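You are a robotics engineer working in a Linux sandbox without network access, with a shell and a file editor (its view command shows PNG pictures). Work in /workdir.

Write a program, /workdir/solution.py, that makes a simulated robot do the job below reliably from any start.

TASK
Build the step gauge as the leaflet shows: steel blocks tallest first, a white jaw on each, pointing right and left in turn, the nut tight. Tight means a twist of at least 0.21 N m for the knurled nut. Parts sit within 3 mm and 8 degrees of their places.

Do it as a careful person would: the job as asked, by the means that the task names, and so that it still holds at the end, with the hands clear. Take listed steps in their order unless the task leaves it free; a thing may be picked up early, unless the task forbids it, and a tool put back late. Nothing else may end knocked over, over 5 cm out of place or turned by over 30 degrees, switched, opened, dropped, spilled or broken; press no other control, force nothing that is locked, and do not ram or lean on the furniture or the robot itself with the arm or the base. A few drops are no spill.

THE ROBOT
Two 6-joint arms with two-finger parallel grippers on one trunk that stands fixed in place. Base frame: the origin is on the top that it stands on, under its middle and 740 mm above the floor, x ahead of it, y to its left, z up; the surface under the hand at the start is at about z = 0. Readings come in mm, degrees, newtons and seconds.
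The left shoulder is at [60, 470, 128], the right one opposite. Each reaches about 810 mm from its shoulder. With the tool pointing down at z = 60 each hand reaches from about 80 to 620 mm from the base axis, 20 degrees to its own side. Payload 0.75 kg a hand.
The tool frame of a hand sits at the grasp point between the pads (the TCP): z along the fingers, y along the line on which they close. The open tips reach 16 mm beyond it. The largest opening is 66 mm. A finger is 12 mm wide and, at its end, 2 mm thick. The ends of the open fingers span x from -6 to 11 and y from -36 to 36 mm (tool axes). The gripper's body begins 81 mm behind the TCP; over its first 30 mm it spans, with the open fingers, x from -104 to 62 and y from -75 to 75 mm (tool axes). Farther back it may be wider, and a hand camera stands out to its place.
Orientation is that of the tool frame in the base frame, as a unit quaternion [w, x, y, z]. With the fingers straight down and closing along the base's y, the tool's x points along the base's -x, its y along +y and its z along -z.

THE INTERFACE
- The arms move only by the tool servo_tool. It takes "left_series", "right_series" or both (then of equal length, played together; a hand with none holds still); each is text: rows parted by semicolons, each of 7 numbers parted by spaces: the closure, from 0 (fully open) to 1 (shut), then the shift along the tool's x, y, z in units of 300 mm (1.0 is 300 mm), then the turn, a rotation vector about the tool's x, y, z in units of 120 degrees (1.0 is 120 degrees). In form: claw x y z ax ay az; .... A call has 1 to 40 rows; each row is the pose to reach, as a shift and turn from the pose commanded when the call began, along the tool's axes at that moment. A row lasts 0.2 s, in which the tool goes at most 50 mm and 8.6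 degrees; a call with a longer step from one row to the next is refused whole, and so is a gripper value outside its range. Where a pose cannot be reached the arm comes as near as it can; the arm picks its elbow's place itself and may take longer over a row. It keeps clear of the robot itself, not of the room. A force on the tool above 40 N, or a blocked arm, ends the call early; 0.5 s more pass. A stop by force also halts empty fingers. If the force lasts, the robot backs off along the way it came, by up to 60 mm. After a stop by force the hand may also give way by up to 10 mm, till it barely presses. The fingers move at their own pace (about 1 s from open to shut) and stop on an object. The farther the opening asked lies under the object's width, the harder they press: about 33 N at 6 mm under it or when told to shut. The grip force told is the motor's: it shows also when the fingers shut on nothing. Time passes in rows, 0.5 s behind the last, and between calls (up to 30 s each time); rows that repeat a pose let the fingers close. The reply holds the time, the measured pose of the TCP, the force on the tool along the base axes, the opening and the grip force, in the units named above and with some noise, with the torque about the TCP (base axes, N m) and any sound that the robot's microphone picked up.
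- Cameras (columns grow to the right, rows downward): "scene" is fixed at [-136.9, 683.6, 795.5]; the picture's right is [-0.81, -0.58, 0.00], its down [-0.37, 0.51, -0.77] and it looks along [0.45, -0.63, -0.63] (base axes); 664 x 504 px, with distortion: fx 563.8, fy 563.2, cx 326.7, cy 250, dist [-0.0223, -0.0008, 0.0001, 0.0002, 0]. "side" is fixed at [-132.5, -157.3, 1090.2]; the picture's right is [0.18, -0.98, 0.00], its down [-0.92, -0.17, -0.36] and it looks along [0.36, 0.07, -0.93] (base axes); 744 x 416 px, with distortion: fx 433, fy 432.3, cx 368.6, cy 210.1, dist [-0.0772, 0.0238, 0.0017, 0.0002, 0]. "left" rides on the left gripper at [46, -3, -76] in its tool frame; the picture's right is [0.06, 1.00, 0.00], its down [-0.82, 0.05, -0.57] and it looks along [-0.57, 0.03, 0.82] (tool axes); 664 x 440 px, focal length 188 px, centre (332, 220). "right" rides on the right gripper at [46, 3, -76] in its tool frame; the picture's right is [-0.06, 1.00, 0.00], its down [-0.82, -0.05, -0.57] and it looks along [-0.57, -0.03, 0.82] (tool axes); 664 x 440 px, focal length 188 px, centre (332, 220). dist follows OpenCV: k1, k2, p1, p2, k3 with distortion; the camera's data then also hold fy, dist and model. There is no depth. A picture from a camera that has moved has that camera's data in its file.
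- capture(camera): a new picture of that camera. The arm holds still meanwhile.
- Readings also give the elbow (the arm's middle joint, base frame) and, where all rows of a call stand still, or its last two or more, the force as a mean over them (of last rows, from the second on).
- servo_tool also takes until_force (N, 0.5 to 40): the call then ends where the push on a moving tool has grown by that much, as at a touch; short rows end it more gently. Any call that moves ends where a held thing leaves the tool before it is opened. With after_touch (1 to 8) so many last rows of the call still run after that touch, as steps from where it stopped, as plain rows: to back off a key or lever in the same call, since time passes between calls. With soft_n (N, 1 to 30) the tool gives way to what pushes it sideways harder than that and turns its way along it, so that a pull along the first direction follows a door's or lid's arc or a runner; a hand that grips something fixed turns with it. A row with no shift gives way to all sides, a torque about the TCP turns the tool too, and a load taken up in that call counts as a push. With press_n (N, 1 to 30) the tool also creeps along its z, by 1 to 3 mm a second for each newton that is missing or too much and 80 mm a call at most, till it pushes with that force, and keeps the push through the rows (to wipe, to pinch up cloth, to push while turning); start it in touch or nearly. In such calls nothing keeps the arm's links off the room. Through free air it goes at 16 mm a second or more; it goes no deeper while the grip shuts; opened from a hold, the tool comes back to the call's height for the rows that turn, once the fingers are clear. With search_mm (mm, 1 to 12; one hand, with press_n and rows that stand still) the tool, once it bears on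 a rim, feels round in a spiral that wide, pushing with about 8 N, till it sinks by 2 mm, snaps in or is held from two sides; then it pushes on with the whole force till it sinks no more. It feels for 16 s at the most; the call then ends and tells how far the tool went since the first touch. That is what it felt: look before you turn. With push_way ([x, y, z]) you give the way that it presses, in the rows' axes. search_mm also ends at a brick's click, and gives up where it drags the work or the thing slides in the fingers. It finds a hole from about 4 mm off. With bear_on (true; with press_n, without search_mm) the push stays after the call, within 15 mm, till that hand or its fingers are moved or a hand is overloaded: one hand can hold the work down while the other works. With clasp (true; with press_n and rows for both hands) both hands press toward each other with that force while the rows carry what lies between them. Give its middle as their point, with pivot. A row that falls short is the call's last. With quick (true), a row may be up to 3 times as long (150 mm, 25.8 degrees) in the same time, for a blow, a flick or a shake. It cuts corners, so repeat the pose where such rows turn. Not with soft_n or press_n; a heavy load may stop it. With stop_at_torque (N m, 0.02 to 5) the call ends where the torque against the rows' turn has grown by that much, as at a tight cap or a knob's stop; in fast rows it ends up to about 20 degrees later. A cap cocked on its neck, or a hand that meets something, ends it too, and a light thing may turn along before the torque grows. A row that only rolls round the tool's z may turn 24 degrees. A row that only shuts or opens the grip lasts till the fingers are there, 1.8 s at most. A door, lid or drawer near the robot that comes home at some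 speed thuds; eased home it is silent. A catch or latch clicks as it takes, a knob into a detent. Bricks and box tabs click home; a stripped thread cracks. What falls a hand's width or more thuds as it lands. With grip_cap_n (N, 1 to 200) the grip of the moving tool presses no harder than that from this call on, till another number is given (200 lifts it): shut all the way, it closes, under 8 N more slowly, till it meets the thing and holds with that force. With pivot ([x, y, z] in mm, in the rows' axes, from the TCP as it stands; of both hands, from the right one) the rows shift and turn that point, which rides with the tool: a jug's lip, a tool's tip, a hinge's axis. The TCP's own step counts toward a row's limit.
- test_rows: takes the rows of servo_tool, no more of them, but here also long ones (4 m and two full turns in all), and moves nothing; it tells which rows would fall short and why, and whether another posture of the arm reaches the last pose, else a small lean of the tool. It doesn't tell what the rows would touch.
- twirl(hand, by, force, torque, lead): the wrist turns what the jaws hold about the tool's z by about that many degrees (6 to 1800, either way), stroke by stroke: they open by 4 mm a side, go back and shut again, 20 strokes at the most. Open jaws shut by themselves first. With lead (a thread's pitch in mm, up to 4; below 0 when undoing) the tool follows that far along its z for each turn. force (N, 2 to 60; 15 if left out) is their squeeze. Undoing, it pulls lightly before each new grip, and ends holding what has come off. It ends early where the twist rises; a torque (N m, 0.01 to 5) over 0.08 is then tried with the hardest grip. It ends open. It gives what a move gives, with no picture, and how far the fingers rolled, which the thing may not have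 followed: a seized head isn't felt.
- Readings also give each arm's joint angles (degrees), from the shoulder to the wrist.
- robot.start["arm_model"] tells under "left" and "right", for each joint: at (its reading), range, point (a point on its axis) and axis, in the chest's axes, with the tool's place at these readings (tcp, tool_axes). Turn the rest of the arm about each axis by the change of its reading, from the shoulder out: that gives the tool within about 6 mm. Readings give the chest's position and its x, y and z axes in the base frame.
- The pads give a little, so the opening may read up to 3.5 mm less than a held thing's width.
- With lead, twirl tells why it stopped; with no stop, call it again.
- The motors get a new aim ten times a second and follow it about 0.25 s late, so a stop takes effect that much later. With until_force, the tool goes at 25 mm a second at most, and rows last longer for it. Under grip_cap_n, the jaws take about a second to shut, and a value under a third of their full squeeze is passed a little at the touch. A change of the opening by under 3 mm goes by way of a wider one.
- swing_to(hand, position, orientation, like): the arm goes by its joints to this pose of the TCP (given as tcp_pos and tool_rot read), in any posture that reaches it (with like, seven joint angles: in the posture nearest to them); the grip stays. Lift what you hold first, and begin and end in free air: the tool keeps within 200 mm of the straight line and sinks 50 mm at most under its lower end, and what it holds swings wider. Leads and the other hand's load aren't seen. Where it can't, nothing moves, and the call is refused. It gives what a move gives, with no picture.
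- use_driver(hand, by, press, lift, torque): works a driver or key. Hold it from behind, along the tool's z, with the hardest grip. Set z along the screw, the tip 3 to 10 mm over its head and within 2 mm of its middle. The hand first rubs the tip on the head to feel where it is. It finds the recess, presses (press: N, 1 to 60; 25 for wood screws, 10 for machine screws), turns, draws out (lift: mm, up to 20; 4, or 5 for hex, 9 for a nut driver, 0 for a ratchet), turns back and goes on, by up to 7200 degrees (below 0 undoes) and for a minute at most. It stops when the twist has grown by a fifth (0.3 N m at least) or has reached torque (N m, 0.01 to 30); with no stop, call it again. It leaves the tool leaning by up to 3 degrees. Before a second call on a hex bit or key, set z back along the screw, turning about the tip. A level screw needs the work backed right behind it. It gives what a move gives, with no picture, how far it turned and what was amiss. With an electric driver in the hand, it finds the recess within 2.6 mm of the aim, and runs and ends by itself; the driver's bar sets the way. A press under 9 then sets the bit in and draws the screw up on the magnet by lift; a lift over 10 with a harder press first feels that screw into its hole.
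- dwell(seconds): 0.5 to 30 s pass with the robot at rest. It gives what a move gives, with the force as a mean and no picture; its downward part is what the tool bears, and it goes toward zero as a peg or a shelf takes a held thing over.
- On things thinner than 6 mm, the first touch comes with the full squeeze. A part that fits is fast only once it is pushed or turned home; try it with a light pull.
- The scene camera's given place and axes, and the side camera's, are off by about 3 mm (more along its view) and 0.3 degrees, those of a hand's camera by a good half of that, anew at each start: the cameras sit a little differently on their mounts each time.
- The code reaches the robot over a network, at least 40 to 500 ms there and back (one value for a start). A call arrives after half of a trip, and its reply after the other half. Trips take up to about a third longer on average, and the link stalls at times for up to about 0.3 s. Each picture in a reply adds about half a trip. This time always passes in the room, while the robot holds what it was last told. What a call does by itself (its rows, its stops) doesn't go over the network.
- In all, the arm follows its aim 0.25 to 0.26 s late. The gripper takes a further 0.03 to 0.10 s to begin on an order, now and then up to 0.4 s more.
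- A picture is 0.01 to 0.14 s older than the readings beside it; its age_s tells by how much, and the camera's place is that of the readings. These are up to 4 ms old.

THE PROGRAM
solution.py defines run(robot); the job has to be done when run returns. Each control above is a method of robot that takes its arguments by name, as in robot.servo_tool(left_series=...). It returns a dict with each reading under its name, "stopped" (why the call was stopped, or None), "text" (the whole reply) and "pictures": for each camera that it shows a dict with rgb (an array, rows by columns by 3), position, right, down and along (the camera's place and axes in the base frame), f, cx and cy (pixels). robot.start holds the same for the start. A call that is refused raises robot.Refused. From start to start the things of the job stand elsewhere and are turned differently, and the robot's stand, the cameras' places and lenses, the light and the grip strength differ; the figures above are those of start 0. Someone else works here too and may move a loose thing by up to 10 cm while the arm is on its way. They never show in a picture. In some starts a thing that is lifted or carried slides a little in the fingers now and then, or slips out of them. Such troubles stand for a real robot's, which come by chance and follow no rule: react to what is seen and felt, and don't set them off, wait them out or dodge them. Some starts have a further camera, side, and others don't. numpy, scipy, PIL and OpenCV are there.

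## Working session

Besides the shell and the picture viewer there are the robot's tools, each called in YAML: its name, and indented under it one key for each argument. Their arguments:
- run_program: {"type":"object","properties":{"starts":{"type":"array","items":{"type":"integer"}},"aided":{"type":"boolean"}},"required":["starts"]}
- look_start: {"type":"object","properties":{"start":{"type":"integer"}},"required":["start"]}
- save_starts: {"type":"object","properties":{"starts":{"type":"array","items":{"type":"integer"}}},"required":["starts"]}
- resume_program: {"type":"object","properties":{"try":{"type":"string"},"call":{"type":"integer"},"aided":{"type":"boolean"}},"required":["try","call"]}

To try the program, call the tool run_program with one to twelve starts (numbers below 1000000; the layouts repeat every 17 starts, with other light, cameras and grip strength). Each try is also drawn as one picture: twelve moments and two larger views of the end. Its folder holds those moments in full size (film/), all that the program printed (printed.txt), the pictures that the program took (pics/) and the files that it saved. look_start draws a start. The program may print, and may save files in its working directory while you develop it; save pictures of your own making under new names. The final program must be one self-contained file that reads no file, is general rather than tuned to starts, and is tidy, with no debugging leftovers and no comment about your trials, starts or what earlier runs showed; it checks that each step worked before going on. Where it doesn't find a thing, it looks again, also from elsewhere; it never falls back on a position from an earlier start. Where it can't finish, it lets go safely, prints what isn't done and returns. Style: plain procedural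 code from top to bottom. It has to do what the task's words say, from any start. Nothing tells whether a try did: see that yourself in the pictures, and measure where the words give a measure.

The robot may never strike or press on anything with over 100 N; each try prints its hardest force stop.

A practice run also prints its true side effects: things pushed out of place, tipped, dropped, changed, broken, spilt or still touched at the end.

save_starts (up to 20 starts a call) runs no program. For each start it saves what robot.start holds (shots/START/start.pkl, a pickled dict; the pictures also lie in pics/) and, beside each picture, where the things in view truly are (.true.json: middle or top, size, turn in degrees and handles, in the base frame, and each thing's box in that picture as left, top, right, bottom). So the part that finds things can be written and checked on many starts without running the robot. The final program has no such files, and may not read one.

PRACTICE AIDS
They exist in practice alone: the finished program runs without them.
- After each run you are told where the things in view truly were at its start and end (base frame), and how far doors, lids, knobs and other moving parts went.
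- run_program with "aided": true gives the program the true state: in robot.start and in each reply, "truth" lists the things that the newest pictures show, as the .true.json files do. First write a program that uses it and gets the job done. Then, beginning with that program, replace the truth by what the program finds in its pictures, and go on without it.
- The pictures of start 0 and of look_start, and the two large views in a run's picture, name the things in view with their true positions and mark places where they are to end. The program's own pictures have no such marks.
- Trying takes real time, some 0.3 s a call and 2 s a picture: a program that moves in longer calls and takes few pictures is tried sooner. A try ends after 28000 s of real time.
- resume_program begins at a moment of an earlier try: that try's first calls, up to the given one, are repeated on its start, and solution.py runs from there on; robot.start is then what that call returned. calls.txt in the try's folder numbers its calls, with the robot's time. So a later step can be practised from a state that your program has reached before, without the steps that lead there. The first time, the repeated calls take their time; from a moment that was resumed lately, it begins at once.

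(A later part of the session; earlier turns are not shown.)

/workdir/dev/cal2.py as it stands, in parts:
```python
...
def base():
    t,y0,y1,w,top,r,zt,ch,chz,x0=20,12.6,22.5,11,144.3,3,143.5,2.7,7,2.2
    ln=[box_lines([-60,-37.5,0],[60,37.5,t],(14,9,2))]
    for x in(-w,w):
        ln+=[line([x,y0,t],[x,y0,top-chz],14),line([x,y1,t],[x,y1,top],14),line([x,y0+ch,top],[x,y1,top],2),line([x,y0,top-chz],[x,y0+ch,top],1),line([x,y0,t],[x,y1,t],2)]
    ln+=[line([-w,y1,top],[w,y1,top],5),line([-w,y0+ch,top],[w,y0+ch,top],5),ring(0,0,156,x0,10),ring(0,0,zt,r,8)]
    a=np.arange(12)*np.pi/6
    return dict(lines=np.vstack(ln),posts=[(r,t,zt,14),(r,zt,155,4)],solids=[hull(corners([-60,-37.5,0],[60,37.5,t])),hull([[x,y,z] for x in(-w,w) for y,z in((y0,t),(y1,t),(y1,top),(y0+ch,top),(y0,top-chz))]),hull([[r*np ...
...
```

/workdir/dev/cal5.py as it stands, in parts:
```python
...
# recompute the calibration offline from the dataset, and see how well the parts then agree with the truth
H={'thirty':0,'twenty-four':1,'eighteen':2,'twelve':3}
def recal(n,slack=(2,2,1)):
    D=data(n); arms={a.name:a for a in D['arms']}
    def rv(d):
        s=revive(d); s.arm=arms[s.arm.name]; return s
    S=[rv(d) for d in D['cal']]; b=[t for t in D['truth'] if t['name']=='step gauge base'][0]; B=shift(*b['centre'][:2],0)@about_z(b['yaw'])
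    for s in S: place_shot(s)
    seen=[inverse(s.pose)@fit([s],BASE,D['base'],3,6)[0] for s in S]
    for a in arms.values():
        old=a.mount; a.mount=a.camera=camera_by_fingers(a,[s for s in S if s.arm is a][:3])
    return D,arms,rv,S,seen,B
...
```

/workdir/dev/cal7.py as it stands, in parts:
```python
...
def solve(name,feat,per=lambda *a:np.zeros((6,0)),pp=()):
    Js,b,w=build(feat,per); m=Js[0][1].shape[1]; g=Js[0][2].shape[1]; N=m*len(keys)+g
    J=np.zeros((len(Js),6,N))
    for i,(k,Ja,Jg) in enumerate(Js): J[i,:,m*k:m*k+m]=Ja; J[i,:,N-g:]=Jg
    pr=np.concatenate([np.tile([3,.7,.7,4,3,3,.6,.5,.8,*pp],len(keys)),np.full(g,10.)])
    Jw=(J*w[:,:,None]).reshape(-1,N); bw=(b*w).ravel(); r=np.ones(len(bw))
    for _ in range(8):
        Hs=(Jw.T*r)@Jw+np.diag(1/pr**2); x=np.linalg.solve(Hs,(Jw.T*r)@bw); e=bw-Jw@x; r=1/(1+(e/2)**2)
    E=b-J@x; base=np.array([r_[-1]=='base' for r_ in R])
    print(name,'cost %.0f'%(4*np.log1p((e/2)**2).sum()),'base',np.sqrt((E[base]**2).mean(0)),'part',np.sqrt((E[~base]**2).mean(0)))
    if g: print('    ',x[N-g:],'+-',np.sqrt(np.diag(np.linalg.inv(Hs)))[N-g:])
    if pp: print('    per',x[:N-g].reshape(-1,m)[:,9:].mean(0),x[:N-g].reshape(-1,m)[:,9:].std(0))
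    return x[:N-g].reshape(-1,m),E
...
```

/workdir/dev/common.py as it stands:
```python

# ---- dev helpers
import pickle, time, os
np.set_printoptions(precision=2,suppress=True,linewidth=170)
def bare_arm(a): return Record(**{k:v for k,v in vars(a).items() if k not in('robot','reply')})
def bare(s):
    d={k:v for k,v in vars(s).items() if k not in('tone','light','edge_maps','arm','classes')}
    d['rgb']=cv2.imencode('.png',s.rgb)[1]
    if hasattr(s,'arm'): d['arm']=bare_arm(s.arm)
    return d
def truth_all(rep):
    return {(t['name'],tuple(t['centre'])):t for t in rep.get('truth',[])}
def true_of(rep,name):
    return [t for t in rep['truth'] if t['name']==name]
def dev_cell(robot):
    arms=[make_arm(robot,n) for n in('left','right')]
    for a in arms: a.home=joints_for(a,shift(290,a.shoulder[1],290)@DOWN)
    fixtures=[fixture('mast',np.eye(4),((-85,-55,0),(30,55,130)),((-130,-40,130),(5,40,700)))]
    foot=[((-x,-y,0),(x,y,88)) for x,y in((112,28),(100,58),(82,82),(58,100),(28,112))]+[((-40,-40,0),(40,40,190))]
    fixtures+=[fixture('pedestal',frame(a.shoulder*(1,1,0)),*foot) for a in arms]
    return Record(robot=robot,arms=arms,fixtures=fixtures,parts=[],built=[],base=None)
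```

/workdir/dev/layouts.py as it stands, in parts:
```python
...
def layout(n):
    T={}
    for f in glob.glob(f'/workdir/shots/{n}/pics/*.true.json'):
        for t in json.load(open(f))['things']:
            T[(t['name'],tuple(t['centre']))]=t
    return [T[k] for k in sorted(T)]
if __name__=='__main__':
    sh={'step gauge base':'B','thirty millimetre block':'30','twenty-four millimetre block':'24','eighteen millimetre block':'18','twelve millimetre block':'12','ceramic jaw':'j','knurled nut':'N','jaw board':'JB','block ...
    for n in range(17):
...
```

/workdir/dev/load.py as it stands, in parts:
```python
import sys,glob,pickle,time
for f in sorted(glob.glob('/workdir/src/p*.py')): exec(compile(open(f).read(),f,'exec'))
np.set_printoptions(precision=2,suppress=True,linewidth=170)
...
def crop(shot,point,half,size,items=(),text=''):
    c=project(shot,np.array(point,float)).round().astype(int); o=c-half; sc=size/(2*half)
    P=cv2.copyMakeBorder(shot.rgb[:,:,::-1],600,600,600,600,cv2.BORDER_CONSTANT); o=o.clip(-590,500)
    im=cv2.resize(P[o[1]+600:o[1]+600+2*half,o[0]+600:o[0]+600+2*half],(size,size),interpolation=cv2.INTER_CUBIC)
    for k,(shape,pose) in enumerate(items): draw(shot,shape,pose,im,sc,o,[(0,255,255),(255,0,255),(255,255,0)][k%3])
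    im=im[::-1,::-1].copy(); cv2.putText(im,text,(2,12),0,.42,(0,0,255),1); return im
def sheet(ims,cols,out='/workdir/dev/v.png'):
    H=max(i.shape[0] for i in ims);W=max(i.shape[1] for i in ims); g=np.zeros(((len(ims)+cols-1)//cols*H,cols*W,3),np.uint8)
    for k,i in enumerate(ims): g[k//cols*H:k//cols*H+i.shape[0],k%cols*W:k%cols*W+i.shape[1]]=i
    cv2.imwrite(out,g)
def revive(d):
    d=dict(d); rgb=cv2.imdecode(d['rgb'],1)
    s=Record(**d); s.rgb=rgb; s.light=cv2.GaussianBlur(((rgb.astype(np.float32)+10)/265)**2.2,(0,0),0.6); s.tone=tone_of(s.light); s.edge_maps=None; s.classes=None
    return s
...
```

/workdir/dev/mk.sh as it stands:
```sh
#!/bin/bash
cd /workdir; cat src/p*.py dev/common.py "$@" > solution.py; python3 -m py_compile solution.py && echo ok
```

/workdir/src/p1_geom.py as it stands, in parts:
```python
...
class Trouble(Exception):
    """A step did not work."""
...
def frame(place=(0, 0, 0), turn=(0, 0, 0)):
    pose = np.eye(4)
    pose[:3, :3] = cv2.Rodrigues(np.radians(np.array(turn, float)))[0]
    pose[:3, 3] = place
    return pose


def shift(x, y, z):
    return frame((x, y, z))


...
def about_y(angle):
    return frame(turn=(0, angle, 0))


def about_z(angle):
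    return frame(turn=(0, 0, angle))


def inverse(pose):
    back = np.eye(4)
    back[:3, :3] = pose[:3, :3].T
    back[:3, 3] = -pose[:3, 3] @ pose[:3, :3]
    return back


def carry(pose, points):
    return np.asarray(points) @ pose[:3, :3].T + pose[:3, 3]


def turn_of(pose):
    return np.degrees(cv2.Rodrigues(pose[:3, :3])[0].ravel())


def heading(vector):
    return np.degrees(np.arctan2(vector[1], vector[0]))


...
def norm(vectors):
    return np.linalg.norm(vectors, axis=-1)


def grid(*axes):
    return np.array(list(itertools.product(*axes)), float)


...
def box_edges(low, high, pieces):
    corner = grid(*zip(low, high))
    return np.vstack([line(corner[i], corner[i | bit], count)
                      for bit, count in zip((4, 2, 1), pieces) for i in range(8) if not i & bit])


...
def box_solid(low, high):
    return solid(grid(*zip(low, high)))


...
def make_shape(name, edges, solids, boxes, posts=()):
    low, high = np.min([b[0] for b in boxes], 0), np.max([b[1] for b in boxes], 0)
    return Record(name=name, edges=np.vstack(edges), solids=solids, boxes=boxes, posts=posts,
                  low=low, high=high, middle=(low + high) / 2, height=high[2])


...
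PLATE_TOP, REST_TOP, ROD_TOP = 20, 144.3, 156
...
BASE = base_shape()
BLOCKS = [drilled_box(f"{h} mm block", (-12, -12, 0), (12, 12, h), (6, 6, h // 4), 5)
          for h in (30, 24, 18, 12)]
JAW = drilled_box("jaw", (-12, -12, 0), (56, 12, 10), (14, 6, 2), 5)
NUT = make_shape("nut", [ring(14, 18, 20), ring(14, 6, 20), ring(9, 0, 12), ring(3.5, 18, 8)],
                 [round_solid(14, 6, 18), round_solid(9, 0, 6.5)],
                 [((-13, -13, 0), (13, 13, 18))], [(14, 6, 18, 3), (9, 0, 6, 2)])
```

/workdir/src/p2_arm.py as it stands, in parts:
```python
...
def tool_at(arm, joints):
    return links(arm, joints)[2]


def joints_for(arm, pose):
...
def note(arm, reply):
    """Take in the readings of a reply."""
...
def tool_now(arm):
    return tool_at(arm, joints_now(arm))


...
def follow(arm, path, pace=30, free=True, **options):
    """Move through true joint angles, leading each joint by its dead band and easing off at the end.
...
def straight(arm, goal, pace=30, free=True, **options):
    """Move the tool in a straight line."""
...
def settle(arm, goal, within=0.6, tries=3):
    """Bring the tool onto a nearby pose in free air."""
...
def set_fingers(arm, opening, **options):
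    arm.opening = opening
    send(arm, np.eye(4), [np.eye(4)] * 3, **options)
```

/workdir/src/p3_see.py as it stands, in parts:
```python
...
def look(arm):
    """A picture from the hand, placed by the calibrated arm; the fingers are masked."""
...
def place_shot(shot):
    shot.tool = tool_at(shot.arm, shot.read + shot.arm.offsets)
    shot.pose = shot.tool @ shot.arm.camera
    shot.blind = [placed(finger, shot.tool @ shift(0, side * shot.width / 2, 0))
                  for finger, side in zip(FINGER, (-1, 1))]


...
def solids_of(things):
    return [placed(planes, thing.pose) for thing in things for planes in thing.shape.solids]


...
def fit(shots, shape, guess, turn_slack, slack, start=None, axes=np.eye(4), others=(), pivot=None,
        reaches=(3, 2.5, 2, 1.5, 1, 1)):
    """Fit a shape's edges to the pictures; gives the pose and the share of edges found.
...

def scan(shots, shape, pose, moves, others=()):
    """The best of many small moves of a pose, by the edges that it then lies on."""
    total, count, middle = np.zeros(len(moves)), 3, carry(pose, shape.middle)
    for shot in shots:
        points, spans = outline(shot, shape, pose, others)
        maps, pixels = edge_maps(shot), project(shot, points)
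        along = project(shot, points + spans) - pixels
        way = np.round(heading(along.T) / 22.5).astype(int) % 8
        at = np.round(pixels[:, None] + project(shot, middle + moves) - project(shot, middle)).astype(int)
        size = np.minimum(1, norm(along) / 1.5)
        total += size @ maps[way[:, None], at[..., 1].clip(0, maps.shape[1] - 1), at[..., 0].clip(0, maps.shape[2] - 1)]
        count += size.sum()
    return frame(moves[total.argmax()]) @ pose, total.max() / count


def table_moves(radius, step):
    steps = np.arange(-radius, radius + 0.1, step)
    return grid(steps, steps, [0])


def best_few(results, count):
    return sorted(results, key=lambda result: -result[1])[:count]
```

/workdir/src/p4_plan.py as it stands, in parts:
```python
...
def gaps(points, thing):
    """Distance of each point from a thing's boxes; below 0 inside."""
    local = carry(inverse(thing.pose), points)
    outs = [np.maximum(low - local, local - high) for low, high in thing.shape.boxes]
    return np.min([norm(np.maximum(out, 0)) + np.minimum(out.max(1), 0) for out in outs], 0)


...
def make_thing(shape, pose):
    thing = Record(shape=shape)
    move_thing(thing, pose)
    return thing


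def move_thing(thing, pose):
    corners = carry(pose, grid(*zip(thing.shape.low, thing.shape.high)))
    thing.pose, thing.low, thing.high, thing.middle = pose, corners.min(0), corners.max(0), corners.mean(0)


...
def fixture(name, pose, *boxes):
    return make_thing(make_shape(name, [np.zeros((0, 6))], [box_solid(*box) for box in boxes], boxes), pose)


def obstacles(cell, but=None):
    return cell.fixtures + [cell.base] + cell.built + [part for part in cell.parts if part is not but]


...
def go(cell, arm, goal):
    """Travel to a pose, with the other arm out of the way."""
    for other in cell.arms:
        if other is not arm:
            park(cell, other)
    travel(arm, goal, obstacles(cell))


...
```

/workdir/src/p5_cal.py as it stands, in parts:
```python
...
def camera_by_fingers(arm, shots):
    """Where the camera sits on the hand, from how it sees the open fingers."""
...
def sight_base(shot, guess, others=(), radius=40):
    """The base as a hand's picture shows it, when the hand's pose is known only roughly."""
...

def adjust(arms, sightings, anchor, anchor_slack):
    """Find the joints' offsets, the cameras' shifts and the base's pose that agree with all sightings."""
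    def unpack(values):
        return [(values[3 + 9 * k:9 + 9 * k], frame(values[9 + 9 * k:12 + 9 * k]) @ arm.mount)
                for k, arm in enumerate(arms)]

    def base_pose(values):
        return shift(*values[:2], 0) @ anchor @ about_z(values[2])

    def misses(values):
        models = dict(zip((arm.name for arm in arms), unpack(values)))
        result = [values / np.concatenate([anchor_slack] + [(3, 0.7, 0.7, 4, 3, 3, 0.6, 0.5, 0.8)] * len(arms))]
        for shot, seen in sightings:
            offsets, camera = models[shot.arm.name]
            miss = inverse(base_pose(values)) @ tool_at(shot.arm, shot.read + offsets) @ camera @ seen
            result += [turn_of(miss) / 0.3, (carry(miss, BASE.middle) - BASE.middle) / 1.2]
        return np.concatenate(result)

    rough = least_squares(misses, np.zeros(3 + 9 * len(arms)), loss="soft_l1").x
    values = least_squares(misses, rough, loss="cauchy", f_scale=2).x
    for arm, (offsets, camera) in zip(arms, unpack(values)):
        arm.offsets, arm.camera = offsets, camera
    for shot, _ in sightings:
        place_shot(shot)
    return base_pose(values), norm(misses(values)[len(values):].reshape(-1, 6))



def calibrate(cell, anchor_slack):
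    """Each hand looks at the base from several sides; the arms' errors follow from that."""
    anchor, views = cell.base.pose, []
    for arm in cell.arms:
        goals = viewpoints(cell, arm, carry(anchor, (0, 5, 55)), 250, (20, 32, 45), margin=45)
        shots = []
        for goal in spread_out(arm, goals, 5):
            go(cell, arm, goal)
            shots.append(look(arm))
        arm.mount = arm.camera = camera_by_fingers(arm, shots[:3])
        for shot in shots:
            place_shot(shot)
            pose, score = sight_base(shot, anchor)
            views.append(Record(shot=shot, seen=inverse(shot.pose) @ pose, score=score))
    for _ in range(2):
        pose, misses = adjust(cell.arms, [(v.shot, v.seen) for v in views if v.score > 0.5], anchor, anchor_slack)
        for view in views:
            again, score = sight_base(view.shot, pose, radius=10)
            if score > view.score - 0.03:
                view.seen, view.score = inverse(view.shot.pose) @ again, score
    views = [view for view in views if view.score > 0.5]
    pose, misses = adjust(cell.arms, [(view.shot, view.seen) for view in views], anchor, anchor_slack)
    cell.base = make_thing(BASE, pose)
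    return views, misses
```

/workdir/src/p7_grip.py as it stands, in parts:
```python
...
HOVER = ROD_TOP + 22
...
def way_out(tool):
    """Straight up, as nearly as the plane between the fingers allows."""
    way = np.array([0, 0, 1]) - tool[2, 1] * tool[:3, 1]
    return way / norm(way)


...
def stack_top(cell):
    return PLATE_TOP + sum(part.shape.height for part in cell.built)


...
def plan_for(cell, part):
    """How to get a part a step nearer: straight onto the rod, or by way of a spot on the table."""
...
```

```bash
cd /workdir && python3 - <<'E'
s=open('src/p5_cal.py').read()
a=s.index('def adjust('); b=s.index('def calibrate(')
s=s[:a]+'''def adjust(arms, views, anchor, anchor_slack):
    """Find the joints' offsets and the base's pose that agree with all views of the base."""
    def base_pose(values):
        return shift(*values[:2], 0) @ anchor @ about_z(values[2])

    def misses(values):
        offsets = dict(zip((arm.name for arm in arms), values[3:].reshape(-1, 6)))
        result = [values / np.concatenate([anchor_slack] + [(3, 0.7, 0.7, 4, 3, 3)] * len(arms))]
        for view in views:
            arm = view.shot.arm
            camera = tool_at(arm, view.shot.read + offsets[arm.name]) @ arm.camera
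            miss = inverse(base_pose(values)) @ camera @ view.seen
            result += [turn_of(miss) / 0.4, (carry(miss, BASE.middle) - BASE.middle) / 1.6]
        return np.concatenate(result)

    rough = least_squares(misses, np.zeros(3 + 6 * len(arms)), loss="soft_l1").x
    values = least_squares(misses, rough, loss="cauchy", f_scale=2).x
    for arm, offsets in zip(arms, values[3:].reshape(-1, 6)):
        arm.offsets = offsets
    return base_pose(values), norm(misses(values)[len(values):].reshape(-1, 6))


'''+s[b:]
a=s.index('        arm.mount = arm.camera')
s=s[:a]+'''        arm.camera = camera_by_fingers(arm, shots[:3])
        for shot in shots:
            place_shot(shot)
            pose, score = sight_base(shot, anchor)
            views.append(Record(shot=shot, seen=inverse(shot.pose) @ pose, score=score))
    pose, misses = adjust(cell.arms, [view for view in views if view.score > 0.5], anchor, anchor_slack)
    for view in views:
        place_shot(view.shot)
        again, score = sight_base(view.shot, pose, radius=10)
        if score > view.score - 0.03:
            view.seen, view.score = inverse(view.shot.pose) @ again, score
    views = [view for view in views if view.score > 0.5]
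    pose, misses = adjust(cell.arms, views, anchor, anchor_slack)
    move_thing(cell.base, pose)
    for view in views:
        place_shot(view.shot)
    return views, misses
'''
open('src/p5_cal.py','w').write(s)
s=open('src/p3_see.py').read()
s=s.replace('''def scan(shots''','''def scan(shots''')
open('src/p3_see.py','w').write(s)
s=open('src/p1_geom.py').read()
s+='''BLOCK_BOARD = make_shape("block board", [box_edges((-75, -70, 0), (75, 70, 12), (15, 14, 2))],
                         [box_solid((-75, -70, 0), (75, 70, 12))], [((-75, -70, 0), (75, 70, 12))])
JAW_BOARD_BOXES = [((-55, -100, 0), (55, 100, 8)), ((-30, -96, 8), (-22, 96, 16)), ((22, -96, 8), (30, 96, 16))]
JAW_BOARD = make_shape("jaw board", [box_edges(*box, (pieces, 16, 1)) for box, pieces in zip(JAW_BOARD_BOXES, (12, 1, 1))],
                       [box_solid(*box) for box in JAW_BOARD_BOXES], JAW_BOARD_BOXES)
'''
open('src/p1_geom.py','w').write(s)
E
cat > src/p8_act.py <<'E'


# ---------------------------------------------------------------- handling

def others_near(cell, point, but=None):
    return solids_of([thing for thing in obstacles(cell, but)
                      if gaps(np.array([point]), thing)[0] < 120 and thing.shape.name != "pedestal"])


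def holds(arm):
    return -4.5 < arm.width - 2 * arm.load.high[1] < 2.5


def measure_hold(arm, shot):
    """Find how the part sits between the fingers; it may have slid or tipped."""
    shape, guess = arm.load, shot.tool @ arm.hold
    pads = carry(inverse(arm.hold), (4, 0, 9))
    starts = [shot.tool @ shift(4 + x, 0, 9 + z) @ about_y(tip) @ shift(-4, 0, -9) @ arm.hold
              for x, z, tip in grid((0, -2.5, 2.5), (0, 3), (0, -8, 8))]
    fits = [fit([shot], shape, guess, (0.4, 4, 0.4), (2, 0.4, 2), start, shot.tool, pivot=pads, reaches=(4, 3, 2, 1.5, 1, 1))
            for start in starts]
    pose, score = best_few([(fits[0][0], fits[0][1] + 0.03)] + fits[1:], 1)[0]
    arm.hold = inverse(shot.tool) @ pose
    return score


def pick_up(cell, part, pick):
    arm, shape = pick.arm, part.shape
    pose = part.pose @ pick.symmetry
    up = way_out(pose @ pick.grip)
    set_fingers(arm, pick.opening)
    go(cell, arm, frame(40 * up) @ pose @ pick.grip)
    shot, others = look(arm), others_near(cell, part.middle, part)
    steps = np.arange(-9, 9.1, 1)
    start, _ = scan([shot], shape, pose, grid(steps, steps, [0]), others)
    pose, score = fit([shot], shape, start, (0.7, 0.7, 2), (4, 4, 1.2), others=others)
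    if score < 0.5:
        return False
    move_thing(part, pose @ inverse(pick.symmetry))
    tool = pose @ pick.grip
    straight(arm, frame(14 * up) @ tool, pace=15)
    settle(arm, frame(14 * up) @ tool, within=1, tries=2)
    straight(arm, tool, pace=8)
    settle(arm, tool, within=1.2, tries=1)
    hold = inverse(tool_now(arm)) @ pose
    hold[1, 3] = inverse(pick.grip)[1, 3]
    hold[:3, :3] = inverse(pick.grip)[:3, :3]
    set_fingers(arm, 0)
    arm.load, arm.hold = shape, hold
    straight(arm, frame(35 * up) @ tool, pace=12, free=False)
    if not holds(arm):
        arm.load = None
        return False
    cell.parts = [other for other in cell.parts if other is not part]
    return True


def put_down(cell, arm, spot, opening):
    go(cell, arm, shift(0, 0, 30) @ spot @ inverse(arm.hold))
    measure_hold(arm, look(arm))
    tool = spot @ inverse(arm.hold)
    straight(arm, shift(0, 0, 10) @ tool, pace=15)
    straight(arm, shift(0, 0, -1) @ tool, pace=6)
    part = make_thing(arm.load, spot)
    set_fingers(arm, opening)
    arm.load = None
    cell.parts.append(part)
    straight(arm, shift(0, 0, 40) @ tool, pace=15, free=False)
    return part


def sight_rod(cell, arm, shot):
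    """The base's pose as this arm finds it from here."""
    others = solids_of(cell.built + [Record(shape=arm.load, pose=shot.tool @ arm.hold)])
    guess = cell.base.pose
    start, _ = scan([shot], BASE, guess, table_moves(6, 0.75), others)
    return fit([shot], BASE, start, (0.4, 0.4, 1), (3, 3, 1.2), others=others, pivot=(0, 0, 120))
E
cat > dev/t_phys.py <<'E'
NAMES={'thirty':0,'twenty-four':1,'eighteen':2,'twelve':3}
def shape_of(t):
    return JAW if t['name']=='ceramic jaw' else NUT if 'nut' in t['name'] else BLOCKS[NAMES[t['name'].split()[0]]] if t['name'].endswith('block') else None
def dev_setup(robot,n):
    import sys; sys.path.insert(0,'/workdir'); from dev.layouts import layout
    cell=dev_cell(robot); T=layout(n)
    for a in cell.arms:
        follow(a,[joints_for(a,shift(0,0,max(0,290-a.read_pose[2,3]))@a.read_pose)]); follow(a,[a.home])
    flat=lambda t:shift(*t['centre'][:2],0)@about_z(t['yaw'])
    cell.base=make_thing(BASE,flat([t for t in T if t['name']=='step gauge base'][0]))
    lf=[t for t in T if 'leaflet' in t['name']]
    cell.fixtures.append(fixture('leaflet',flat(lf[0]) if lf else shift(560,0,0)@about_z(-90),((-210,-97,0),(210,97,90)),((-210,-65,0),(210,97,180)),((-210,-33,0),(210,97,265))))
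    calibrate(cell,(1,1,.5))
    for t in T:
        if 'board' in t['name']: cell.fixtures.append(make_thing(JAW_BOARD if 'jaw' in t['name'] else BLOCK_BOARD,flat(t)))
        elif shape_of(t): 
            p=make_thing(shape_of(t),frame(t['centre'],(0,0,t['yaw']))@frame(-shape_of(t).middle)); p.tilt=t['tilt']; cell.parts.append(p)
    return cell
def save_state(cell,name):
    c=Record(**{**vars(cell),'robot':None,'arms':[bare_arm(a) for a in cell.arms]})
    pickle.dump(c,open(name+'.pkl','wb')); print('STATE',name,'t',max(a.reply['t'] for a in cell.arms))
def load_state(robot,path):
    cell=pickle.load(open(path,'rb')); cell.robot=robot
    S={s.name:s for s in BLOCKS+[JAW,NUT,BASE]}
    for a in cell.arms:
        a.robot=robot; a.reply={'t':0}
        if a.load is not None: a.load=S[a.load.name]
    for p in cell.parts+cell.built+[cell.base]: p.shape=S[p.shape.name]
    r=robot.dwell(seconds=0.5)
    for a in cell.arms: note(a,r)
    return cell
def tell(arm,label,names=None):
    r=arm.reply
    print('  %-10s t%.0f'%(label,r['t']),'F',np.array(r[arm.name+'_force']),'w',arm.width,r['stopped'] or '',[(t['name'][:8],t['centre'],t['yaw'],t['tilt']) for t in r.get('truth',[]) if norm(np.array(t['centre'])-tool_now(arm)[:3,3])<45 or 'base' in t['name']] if names else '')
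SHOTS=[]
def snap(arm,label,items=()):
    s=look(arm); SHOTS.append((label,bare(s),[(sh.name,p) for sh,p in items])); pickle.dump(SHOTS,open('shots.pkl','wb')); return s
def try_insert(cell,rod):
    arm=rod.arm; shape=arm.load; level=stack_top(cell)
    rel=inverse(cell.base.pose)@rod.seat
    go(cell,arm,shift(0,0,HOVER-level)@rod.seat@inverse(arm.hold))
    shot=look(arm); h0=arm.hold; sc=measure_hold(arm,shot); B,sb=sight_rod(cell,arm,shot)
    SHOTS.append(('hover',bare(shot),[(shape.name,shot.tool@arm.hold),('base',B)]))
    d=arm.hold@inverse(h0); print('  hold %.2f'%sc,(arm.hold-h0)[:3,3],turn_of(d),'base %.2f'%sb,carry(B,(0,0,156))-carry(cell.base.pose,(0,0,156)),turn_of(B@inverse(cell.base.pose)))
    at=lambda z:B@shift(0,0,z-level)@rel@inverse(arm.hold)
    def rep(z):
        m=inverse(at(z)@arm.hold)@tool_now(arm)@arm.hold; r=arm.reply
        print('   z',z,'miss',m[:3,3].round(1),turn_of(m).round(1),'F',np.array(r[arm.name+'_force']),'w',arm.width,r['stopped'] or '')
    straight(arm,at(ROD_TOP+4),pace=12); settle(arm,at(ROD_TOP+4),0.6,3); rep(ROD_TOP+4)
    snap(arm,'above',[(shape,tool_now(arm)@arm.hold),(BASE,B)])
    zs=[ROD_TOP-3,ROD_TOP-10]+list(np.arange(ROD_TOP-22,level+rod.drop+4,-22))+[level+rod.drop-1]
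    if shape is NUT: return at,rep
    for k,z in enumerate(zs):
        straight(arm,at(z),pace=5,free=k==0); rep(z)
        if k==1 or z==zs[-1]:
            s=snap(arm,'z%d'%z,[(shape,tool_now(arm)@arm.hold),(BASE,B)]); h0=arm.hold; sc=measure_hold(arm,s); print('     hold %.2f'%sc,(arm.hold-h0)[:3,3],turn_of(arm.hold@inverse(h0))); arm.hold=h0
    set_fingers(arm,2*shape.high[1]+12); arm.load=None
    straight(arm,at(max(level+40,ROD_TOP+5)),pace=15,free=False)
    cell.built.append(make_thing(shape,rod.seat)); snap(arm,'after',[(shape,B@rel),(BASE,B)])
    r=cell.robot.dwell(seconds=.5); print('  truth',[(t['name'][:8],t['centre'],t['yaw'],t['tilt']) for t in r.get('truth',[]) if norm(np.array(t['centre'][:2])-B[:2,3])<45])
def bring(cell,part):
    for _ in range(4):
        t0=time.process_time(); plan=plan_for(cell,part); pk=plan.pick; g=pk.grip
        print(part.shape.name,pk.arm.name,'lean',round(heading((-g[2,2],-g[0,2]))),'flip',int(g[0,0]>0),'cost %.0f'%plan.cost,'open',pk.opening,'relay' if plan.rod is None else 'drop %d'%plan.rod.drop,'%.1fs'%(time.process_time()-t0))
        p0=part.pose; ok=pick_up(cell,part,pk); print('  picked',ok,pk.arm.width,(part.pose-p0)[:3,3],turn_of(part.pose@inverse(p0)))
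        if not ok: raise Trouble('pick')
        snap(pk.arm,'held',[(part.shape,tool_now(pk.arm)@pk.arm.hold)])
        if plan.rod: return plan.rod
        part=put_down(cell,pk.arm,plan.spot,42)
E
cat > dev/t1.py <<'E'
def run(robot):
    cell=dev_setup(robot,0); save_state(cell,'cal')
    for k,shape in enumerate([BLOCKS[0],JAW,BLOCKS[1],JAW]):
        part=[p for p in cell.parts if p.shape is shape and not p.tilt][0]
        rod=bring(cell,part); try_insert(cell,rod); save_state(cell,'s%d'%k)
E
dev/mk.sh dev/t_phys.py dev/t1.py
cat > dev/showshots.py <<'E'
exec(open('/workdir/dev/load.py').read())
S={s.name:s for s in BLOCKS+[JAW,NUT,BASE,JAW_BOARD,BLOCK_BOARD]}
L=pickle.load(open(sorted(glob.glob('/workdir/runs/%s*/shots.pkl'%sys.argv[1]))[-1],'rb')); ims=[]
sel=sys.argv[2].split(',') if len(sys.argv)>2 and sys.argv[2]!='-' else None
for k,(label,d,items) in enumerate(L):
    if sel and not any(label.startswith(x) or x==str(k) for x in sel): continue
    s=revive(d); ims.append(crop(s,carry(s.tool,(8,0,35)),110,int(sys.argv[3]) if len(sys.argv)>3 else 330,[(S[n],p) for n,p in items],'%d %s'%(k,label)))
sheet(ims,max(1,1900//ims[0].shape[1]) if len(ims)>3 else len(ims))
E
```

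```text
ok
```

run_program:
  starts: [0]
  aided: true

```text
start 0: the program ran to its end; ended at 364 s after 166 calls; force stops 1, the hardest at 40 N; side effects: none; picture: runs/011_start0/film.png
truly, at the start (base frame, mm): step gauge base middle [249.0, -37.0, 78.0], turned -7.0 degrees; thirty millimetre block middle [367.0, 75.0, 27.0], turned 154.0 degrees; ceramic jaw middle [173.0, -325.0, 5.0], turned -32.0 degrees; twenty-four millimetre block middle [158.0, 200.0, 12.0], turned -124.0 degrees; ceramic jaw middle [215.0, -188.0, 21.0], turned 85.0 degrees; eighteen millimetre block middle [368.0, 168.0, 21.0], turned 152.0 degrees; ceramic jaw middle [379.0, -325.0, 5.0], turned -138.0 degrees; twelve millimetre block middle [125.0, 5.0, 6.0], turned -142.0 degrees; ceramic jaw middle [357.0, -179.0, 17.0], turned -26.0 degrees; knurled nut middle [246.0, -401.0, 9.0], turned -143.0 degrees; jaw board middle [256.0, -177.0, 8.0], turned -84.0 degrees; block board middle [353.0, 146.0, 6.0], turned -83.0 degrees
truly, at the end (base frame, mm): step gauge base middle [250.0, -36.0, 78.0], turned -7.0 degrees; thirty millimetre block middle [250.0, -36.0, 37.0], turned 174.0 degrees; ceramic jaw middle [271.0, -39.0, 56.0], turned -7.0 degrees; twenty-four millimetre block middle [339.0, 40.0, 12.0], turned -26.0 degrees; ceramic jaw middle [232.0, -36.0, 56.0], turned -3.0 degrees; eighteen millimetre block middle [368.0, 168.0, 21.0], turned 152.0 degrees; ceramic jaw middle [379.0, -325.0, 5.0], turned -138.0 degrees; twelve millimetre block middle [125.0, 5.0, 6.0], turned -142.0 degrees; ceramic jaw middle [358.0, -179.0, 17.0], turned -26.0 degrees; knurled nut middle [246.0, -401.0, 9.0], turned -143.0 degrees; jaw board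 middle [256.0, -177.0, 8.0], turned -84.0 degrees; block board middle [353.0, 147.0, 6.0], turned -83.0 degrees; step gauge leaflet middle [564.0, -121.0, 133.0], turned -91.0 degrees
-37.0, 78.0], -7.0, 0), ('thirty m', [250.0, -37.0, 37.0], 173.0, 0), ('ceramic ', [271.0, -39.0, 56.0], -7.0, 6)]
STATE s1 t 232.2
24 mm block right lean 32 flip 1 cost 17 open 42 drop 0 0.3s
  picked True 23.6 [3.22 0.52 1.97] [ 0.41 -0.01 -0.29]
  hold 0.86 [ 0.24 -0.17 -2.  ] [ 0.05 -0.01 -0.1 ] base 0.84 [ 0.06 -1.87  1.1 ] [0.31 0.06 0.23]
   z 160 miss [-1.   0.  -0.8] [0.  0.1 0.3] F [ 1.   1.  -1.2] w 23.6 
   z 153 miss [-0.4  1.7  2.9] [ 0.4  0.1 -0.3] F [-0.2 -0.2 -1.5] w 23.6 
   z 146 miss [-1.5  1.9  9.2] [ 0.3  0.7 -0.2] F [-1.3 -2.6  6.9] w 23.6 
     hold 0.83 [ 0.28 -0.02 -0.56] [ 0.02  0.71 -0.04]
   z 134 miss [-4.2  1.4 18.5] [ 0.6  2.2 -0.3] F [-1.3 -4.  12.5] w 23.7 
   z 112 miss [-8.3  0.7 29.1] [ 0.9  3.5 -0.5] F [-2.7 -5.5 19.3] w 23.4 
   z 90 miss [-12.2   0.6  36.1] [ 1.1  4.7 -0.5] F [-0.6 -2.6 20.2] w 21.9 
   z 68 miss [-17.    0.6  48.3] [ 1.4  6.1 -0.4] F [ -6.8 -12.3  31.6] w 21.9 
   z 59 miss [-18.2   1.   56.5] [ 1.4  6.7 -0.7] F [-1.9 -2.7  3.4] w 22.0 stopped in row 3 (right hand): the force on the tool passed its limit at 40 N (the readings are from after the stop); the commanded pose is now the measured one
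     hold 0.34 [ 1.43 -0.1  -0.62] [-0.05 11.98  0.05]
  truth [('step gau', [249.0, -36.0, 78.0], -7.0, 0), ('thirty m', [249.0, -36.0, 37.0], 174.0, 0), ('ceramic ', [271.0, -39.0, 56.0], -7.0, 6), ('twenty-f', [252.0, -22.0, 157.0], -97.0, 87)]
STATE s2 t 293.5
jaw left lean 30 flip 1 cost 14 open 42 drop 0 1.0s
  picked True 23.4 [-0.15 -1.81  2.98] [-0.71 -0.06 -0.53]
  hold 0.80 [2.44 0.17 0.78] [-0.12  1.01 -0.12] base 0.82 [2.73 0.88 0.55] [ 0.33 -0.07 -0.04]
   z 160 miss [ 4.1  1.2 -1.2] [-0.  -0.1 -0.4] F [-4.7 -3.8 10.9] w 23.5 
   z 153 miss [ -2.5  -6.2 -16.4] [-1.3 -1.7  1.9] F [-3.1 -4.4  2. ] w 23.4 
   z 146 miss [ -2.6  -5.6 -10.8] [-0.8 -1.2  1.9] F [-2.   3.5  1.2] w 23.4 
     hold 0.37 [-0.23  0.22  2.  ] [  0.06 -12.09  -0.03]
   z 134 miss [ 0.9 -2.3 -9.1] [-0.5 -1.2  1.2] F [-3.8 -5.   4.5] w 23.4 
   z 112 miss [  1.4  -0.9 -12.1] [-0.8 -1.1  0.4] F [-2.1 -5.7  2.5] w 23.4 
   z 90 miss [  1.3   0.  -10. ] [-0.4 -1.2  0.2] F [-1.7 -7.8  0.7] w 23.4 
   z 83 miss [ 1.   0.  -8.6] [-0.5 -0.9  0.1] F [-1.7 -9.4  1.4] w 23.4 
     hold 0.37 [-4.58  0.27 -0.52] [  0.02 -10.1   -0.01]
  truth [('step gau', [250.0, -36.0, 78.0], -7.0, 0), ('thirty m', [250.0, -36.0, 37.0], 174.0, 0), ('ceramic ', [271.0, -39.0, 56.0], -7.0, 6), ('ceramic ', [232.0, -36.0, 56.0], -3.0, 90)]
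STATE s3 t 362.8
```

```bash
cd /workdir && head -48 runs/011_start0/printed.txt | cut -c1-260 && python3 dev/showshots.py 011 - 310
```

```text
STATE cal t 95.0
30 mm block right lean 32 flip 1 cost 17 open 42 drop 0 0.5s
  picked True 23.7 [ 1.24 -3.38  1.7 ] [ 0.77 -0.16 -0.34]
  hold 0.83 [ 0.05 -0.32 -0.98] [ 0.11  0.47 -0.21] base 0.88 [-0.1  -1.9   1.03] [0.27 0.01 0.12]
   z 160 miss [ 0.2 -1.2 -0.4] [-0.3 -0.1  0. ] F [ 1.1  1.9 -1.5] w 23.7 
   z 153 miss [-0.3  1.2  2. ] [ 0.2 -0.  -0.1] F [-0.4 -0.7  0.6] w 23.7 
   z 146 miss [-0.6  0.6  6.7] [0.3 0.5 0.3] F [0.4 1.4 1.5] w 23.7 
     hold 0.86 [ 1.32  0.16 -1.53] [-0.08  5.19  0.15]
   z 134 miss [-0.7  0.7  6.9] [0.5 0.7 0.3] F [ 0.2 -2.9  3.6] w 23.7 
   z 112 miss [-0.8  0.9  7.8] [ 0.4  0.7 -0. ] F [-0.8 -1.1  3.8] w 23.7 
   z 90 miss [0.1 0.6 4.4] [0.2 0.3 0.3] F [-1.5 -2.4 -0.8] w 23.7 
   z 68 miss [0.  0.8 4.4] [0.4 0.2 0.3] F [-0.7 -2.3  1.9] w 23.7 
   z 46 miss [0.1 1.  3.6] [0.4 0.1 0.4] F [-1.5 -1.7 -1.9] w 23.7 
   z 19 miss [0.2 0.9 4.4] [0.5 0.2 0.3] F [-0.8 -1.4 -0.2] w 23.7 
     hold 0.74 [ 0.37  0.19 -0.85] [-0.01  1.11  0.08]
  truth [('step gau', [249.0, -37.0, 78.0], -7.0, 0), ('thirty m', [250.0, -37.0, 37.0], 173.0, 0)]
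STATE s0 t 170.5
jaw right lean 20 flip 1 cost 23 open 42 drop 0 0.6s
  picked True 23.3 [-5.24 -0.66  0.87] [0.04 0.07 0.02]
  hold 0.85 [ 0.11 -0.21 -0.04] [-0.02 -0.65 -0.08] base 0.69 [-1.93 -1.67 -0.84] [ 0.51 -0.04  0.2 ]
   z 160 miss [0.1 1.5 2.6] [ 0.5 -0.2  0.1] F [ 1.1  1.6 -0.4] w 23.3 
   z 153 miss [ 1.1 -0.6  1.9] [ 0.5 -0.1 -0.4] F [-0.7 -2.8 -0.9] w 23.3 
   z 146 miss [ 1.6 -0.5  1.5] [ 0.5 -0.2 -0.4] F [-1.3 -2.5 -1.5] w 23.3 
     hold 0.85 [ 0.02 -0.01 -0.33] [0.   0.21 0.03]
   z 134 miss [ 1.9 -0.6  1.2] [ 0.4 -0.2 -0.4] F [-1.1 -3.3 -2.2] w 23.3 
   z 112 miss [ 2.  -0.5  1.9] [ 0.4 -0.1 -0.2] F [3.2 3.2 0.7] w 23.3 
   z 90 miss [ 2.  -0.7  2. ] [ 0.3 -0.2 -0.1] F [-0.5 -2.2 -0.7] w 23.3 
   z 68 miss [ 1.7 -0.7  2.3] [ 0.5 -0.2  0.1] F [2.4 0.9 0.6] w 23.3 
   z 49 miss [ 1.9 -0.6  5. ] [ 0.4 -0.3 -0.3] F [2.2 0.5 5. ] w 23.3 
     hold 0.89 [-0.88  0.19 -1.31] [-0.06 -3.22 -0.22]
  truth [('step gau', [249.0, -37.0, 78.0], -7.0, 0), ('thirty m', [250.0, -37.0, 37.0], 173.0, 0), ('ceramic ', [271.0, -39.0, 56.0], -7.0, 6)]
STATE s1 t 232.2
24 mm block right lean 32 flip 1 cost 17 open 42 drop 0 0.3s
  picked True 23.6 [3.22 0.52 1.97] [ 0.41 -0.01 -0.29]
  hold 0.86 [ 0.24 -0.17 -2.  ] [ 0.05 -0.01 -0.1 ] base 0.84 [ 0.06 -1.87  1.1 ] [0.31 0.06 0.23]
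   z 160 miss [-1.   0.  -0.8] [0.  0.1 0.3] F [ 1.   1.  -1.2] w 23.6 
   z 153 miss [-0.4  1.7  2.9] [ 0.4  0.1 -0.3] F [-0.2 -0.2 -1.5] w 23.6 
   z 146 miss [-1.5  1.9  9.2] [ 0.3  0.7 -0.2] F [-1.3 -2.6  6.9] w 23.6 
     hold 0.83 [ 0.28 -0.02 -0.56] [ 0.02  0.71 -0.04]
   z 134 miss [-4.2  1.4 18.5] [ 0.6  2.2 -0.3] F [-1.3 -4.  12.5] w 23.7 
   z 112 miss [-8.3  0.7 29.1] [ 0.9  3.5 -0.5] F [-2.7 -5.5 19.3] w 23.4 
   z 90 miss [-12.2   0.6  36.1] [ 1.1  4.7 -0.5] F [-0.6 -2.6 20.2] w 21.9 
   z 68 miss [-17.    0.6  48.3] [ 1.4  6.1 -0.4] F [ -6.8 -12.3  31.6] w 21.9 
   z 59 miss [-18.2   1.   56.5] [ 1.4  6.7 -0.7] F [-1.9 -2.7  3.4] w 22.0 stopped in row 3 (right hand): the force on the tool passed its limit at 40 N (the readings are from after the stop); the commanded pose is now the measured one
     hold 0.34 [ 1.43 -0.1  -0.62] [-0.05 11.98  0.05]
  truth [('step gau', [249.0, -36.0, 78.0], -7.0, 0), ('thirty m', [249.0, -36.0, 37.0], 174.0, 0), ('ceramic ', [271.0, -39.0, 56.0], -7.0, 6), ('twenty-f', [252.0, -22.0, 157.0], -97.0, 87)]
STATE s2 t 293.5
jaw left lean 30 flip 1 cost 14 open 42 drop 0 1.0s
```

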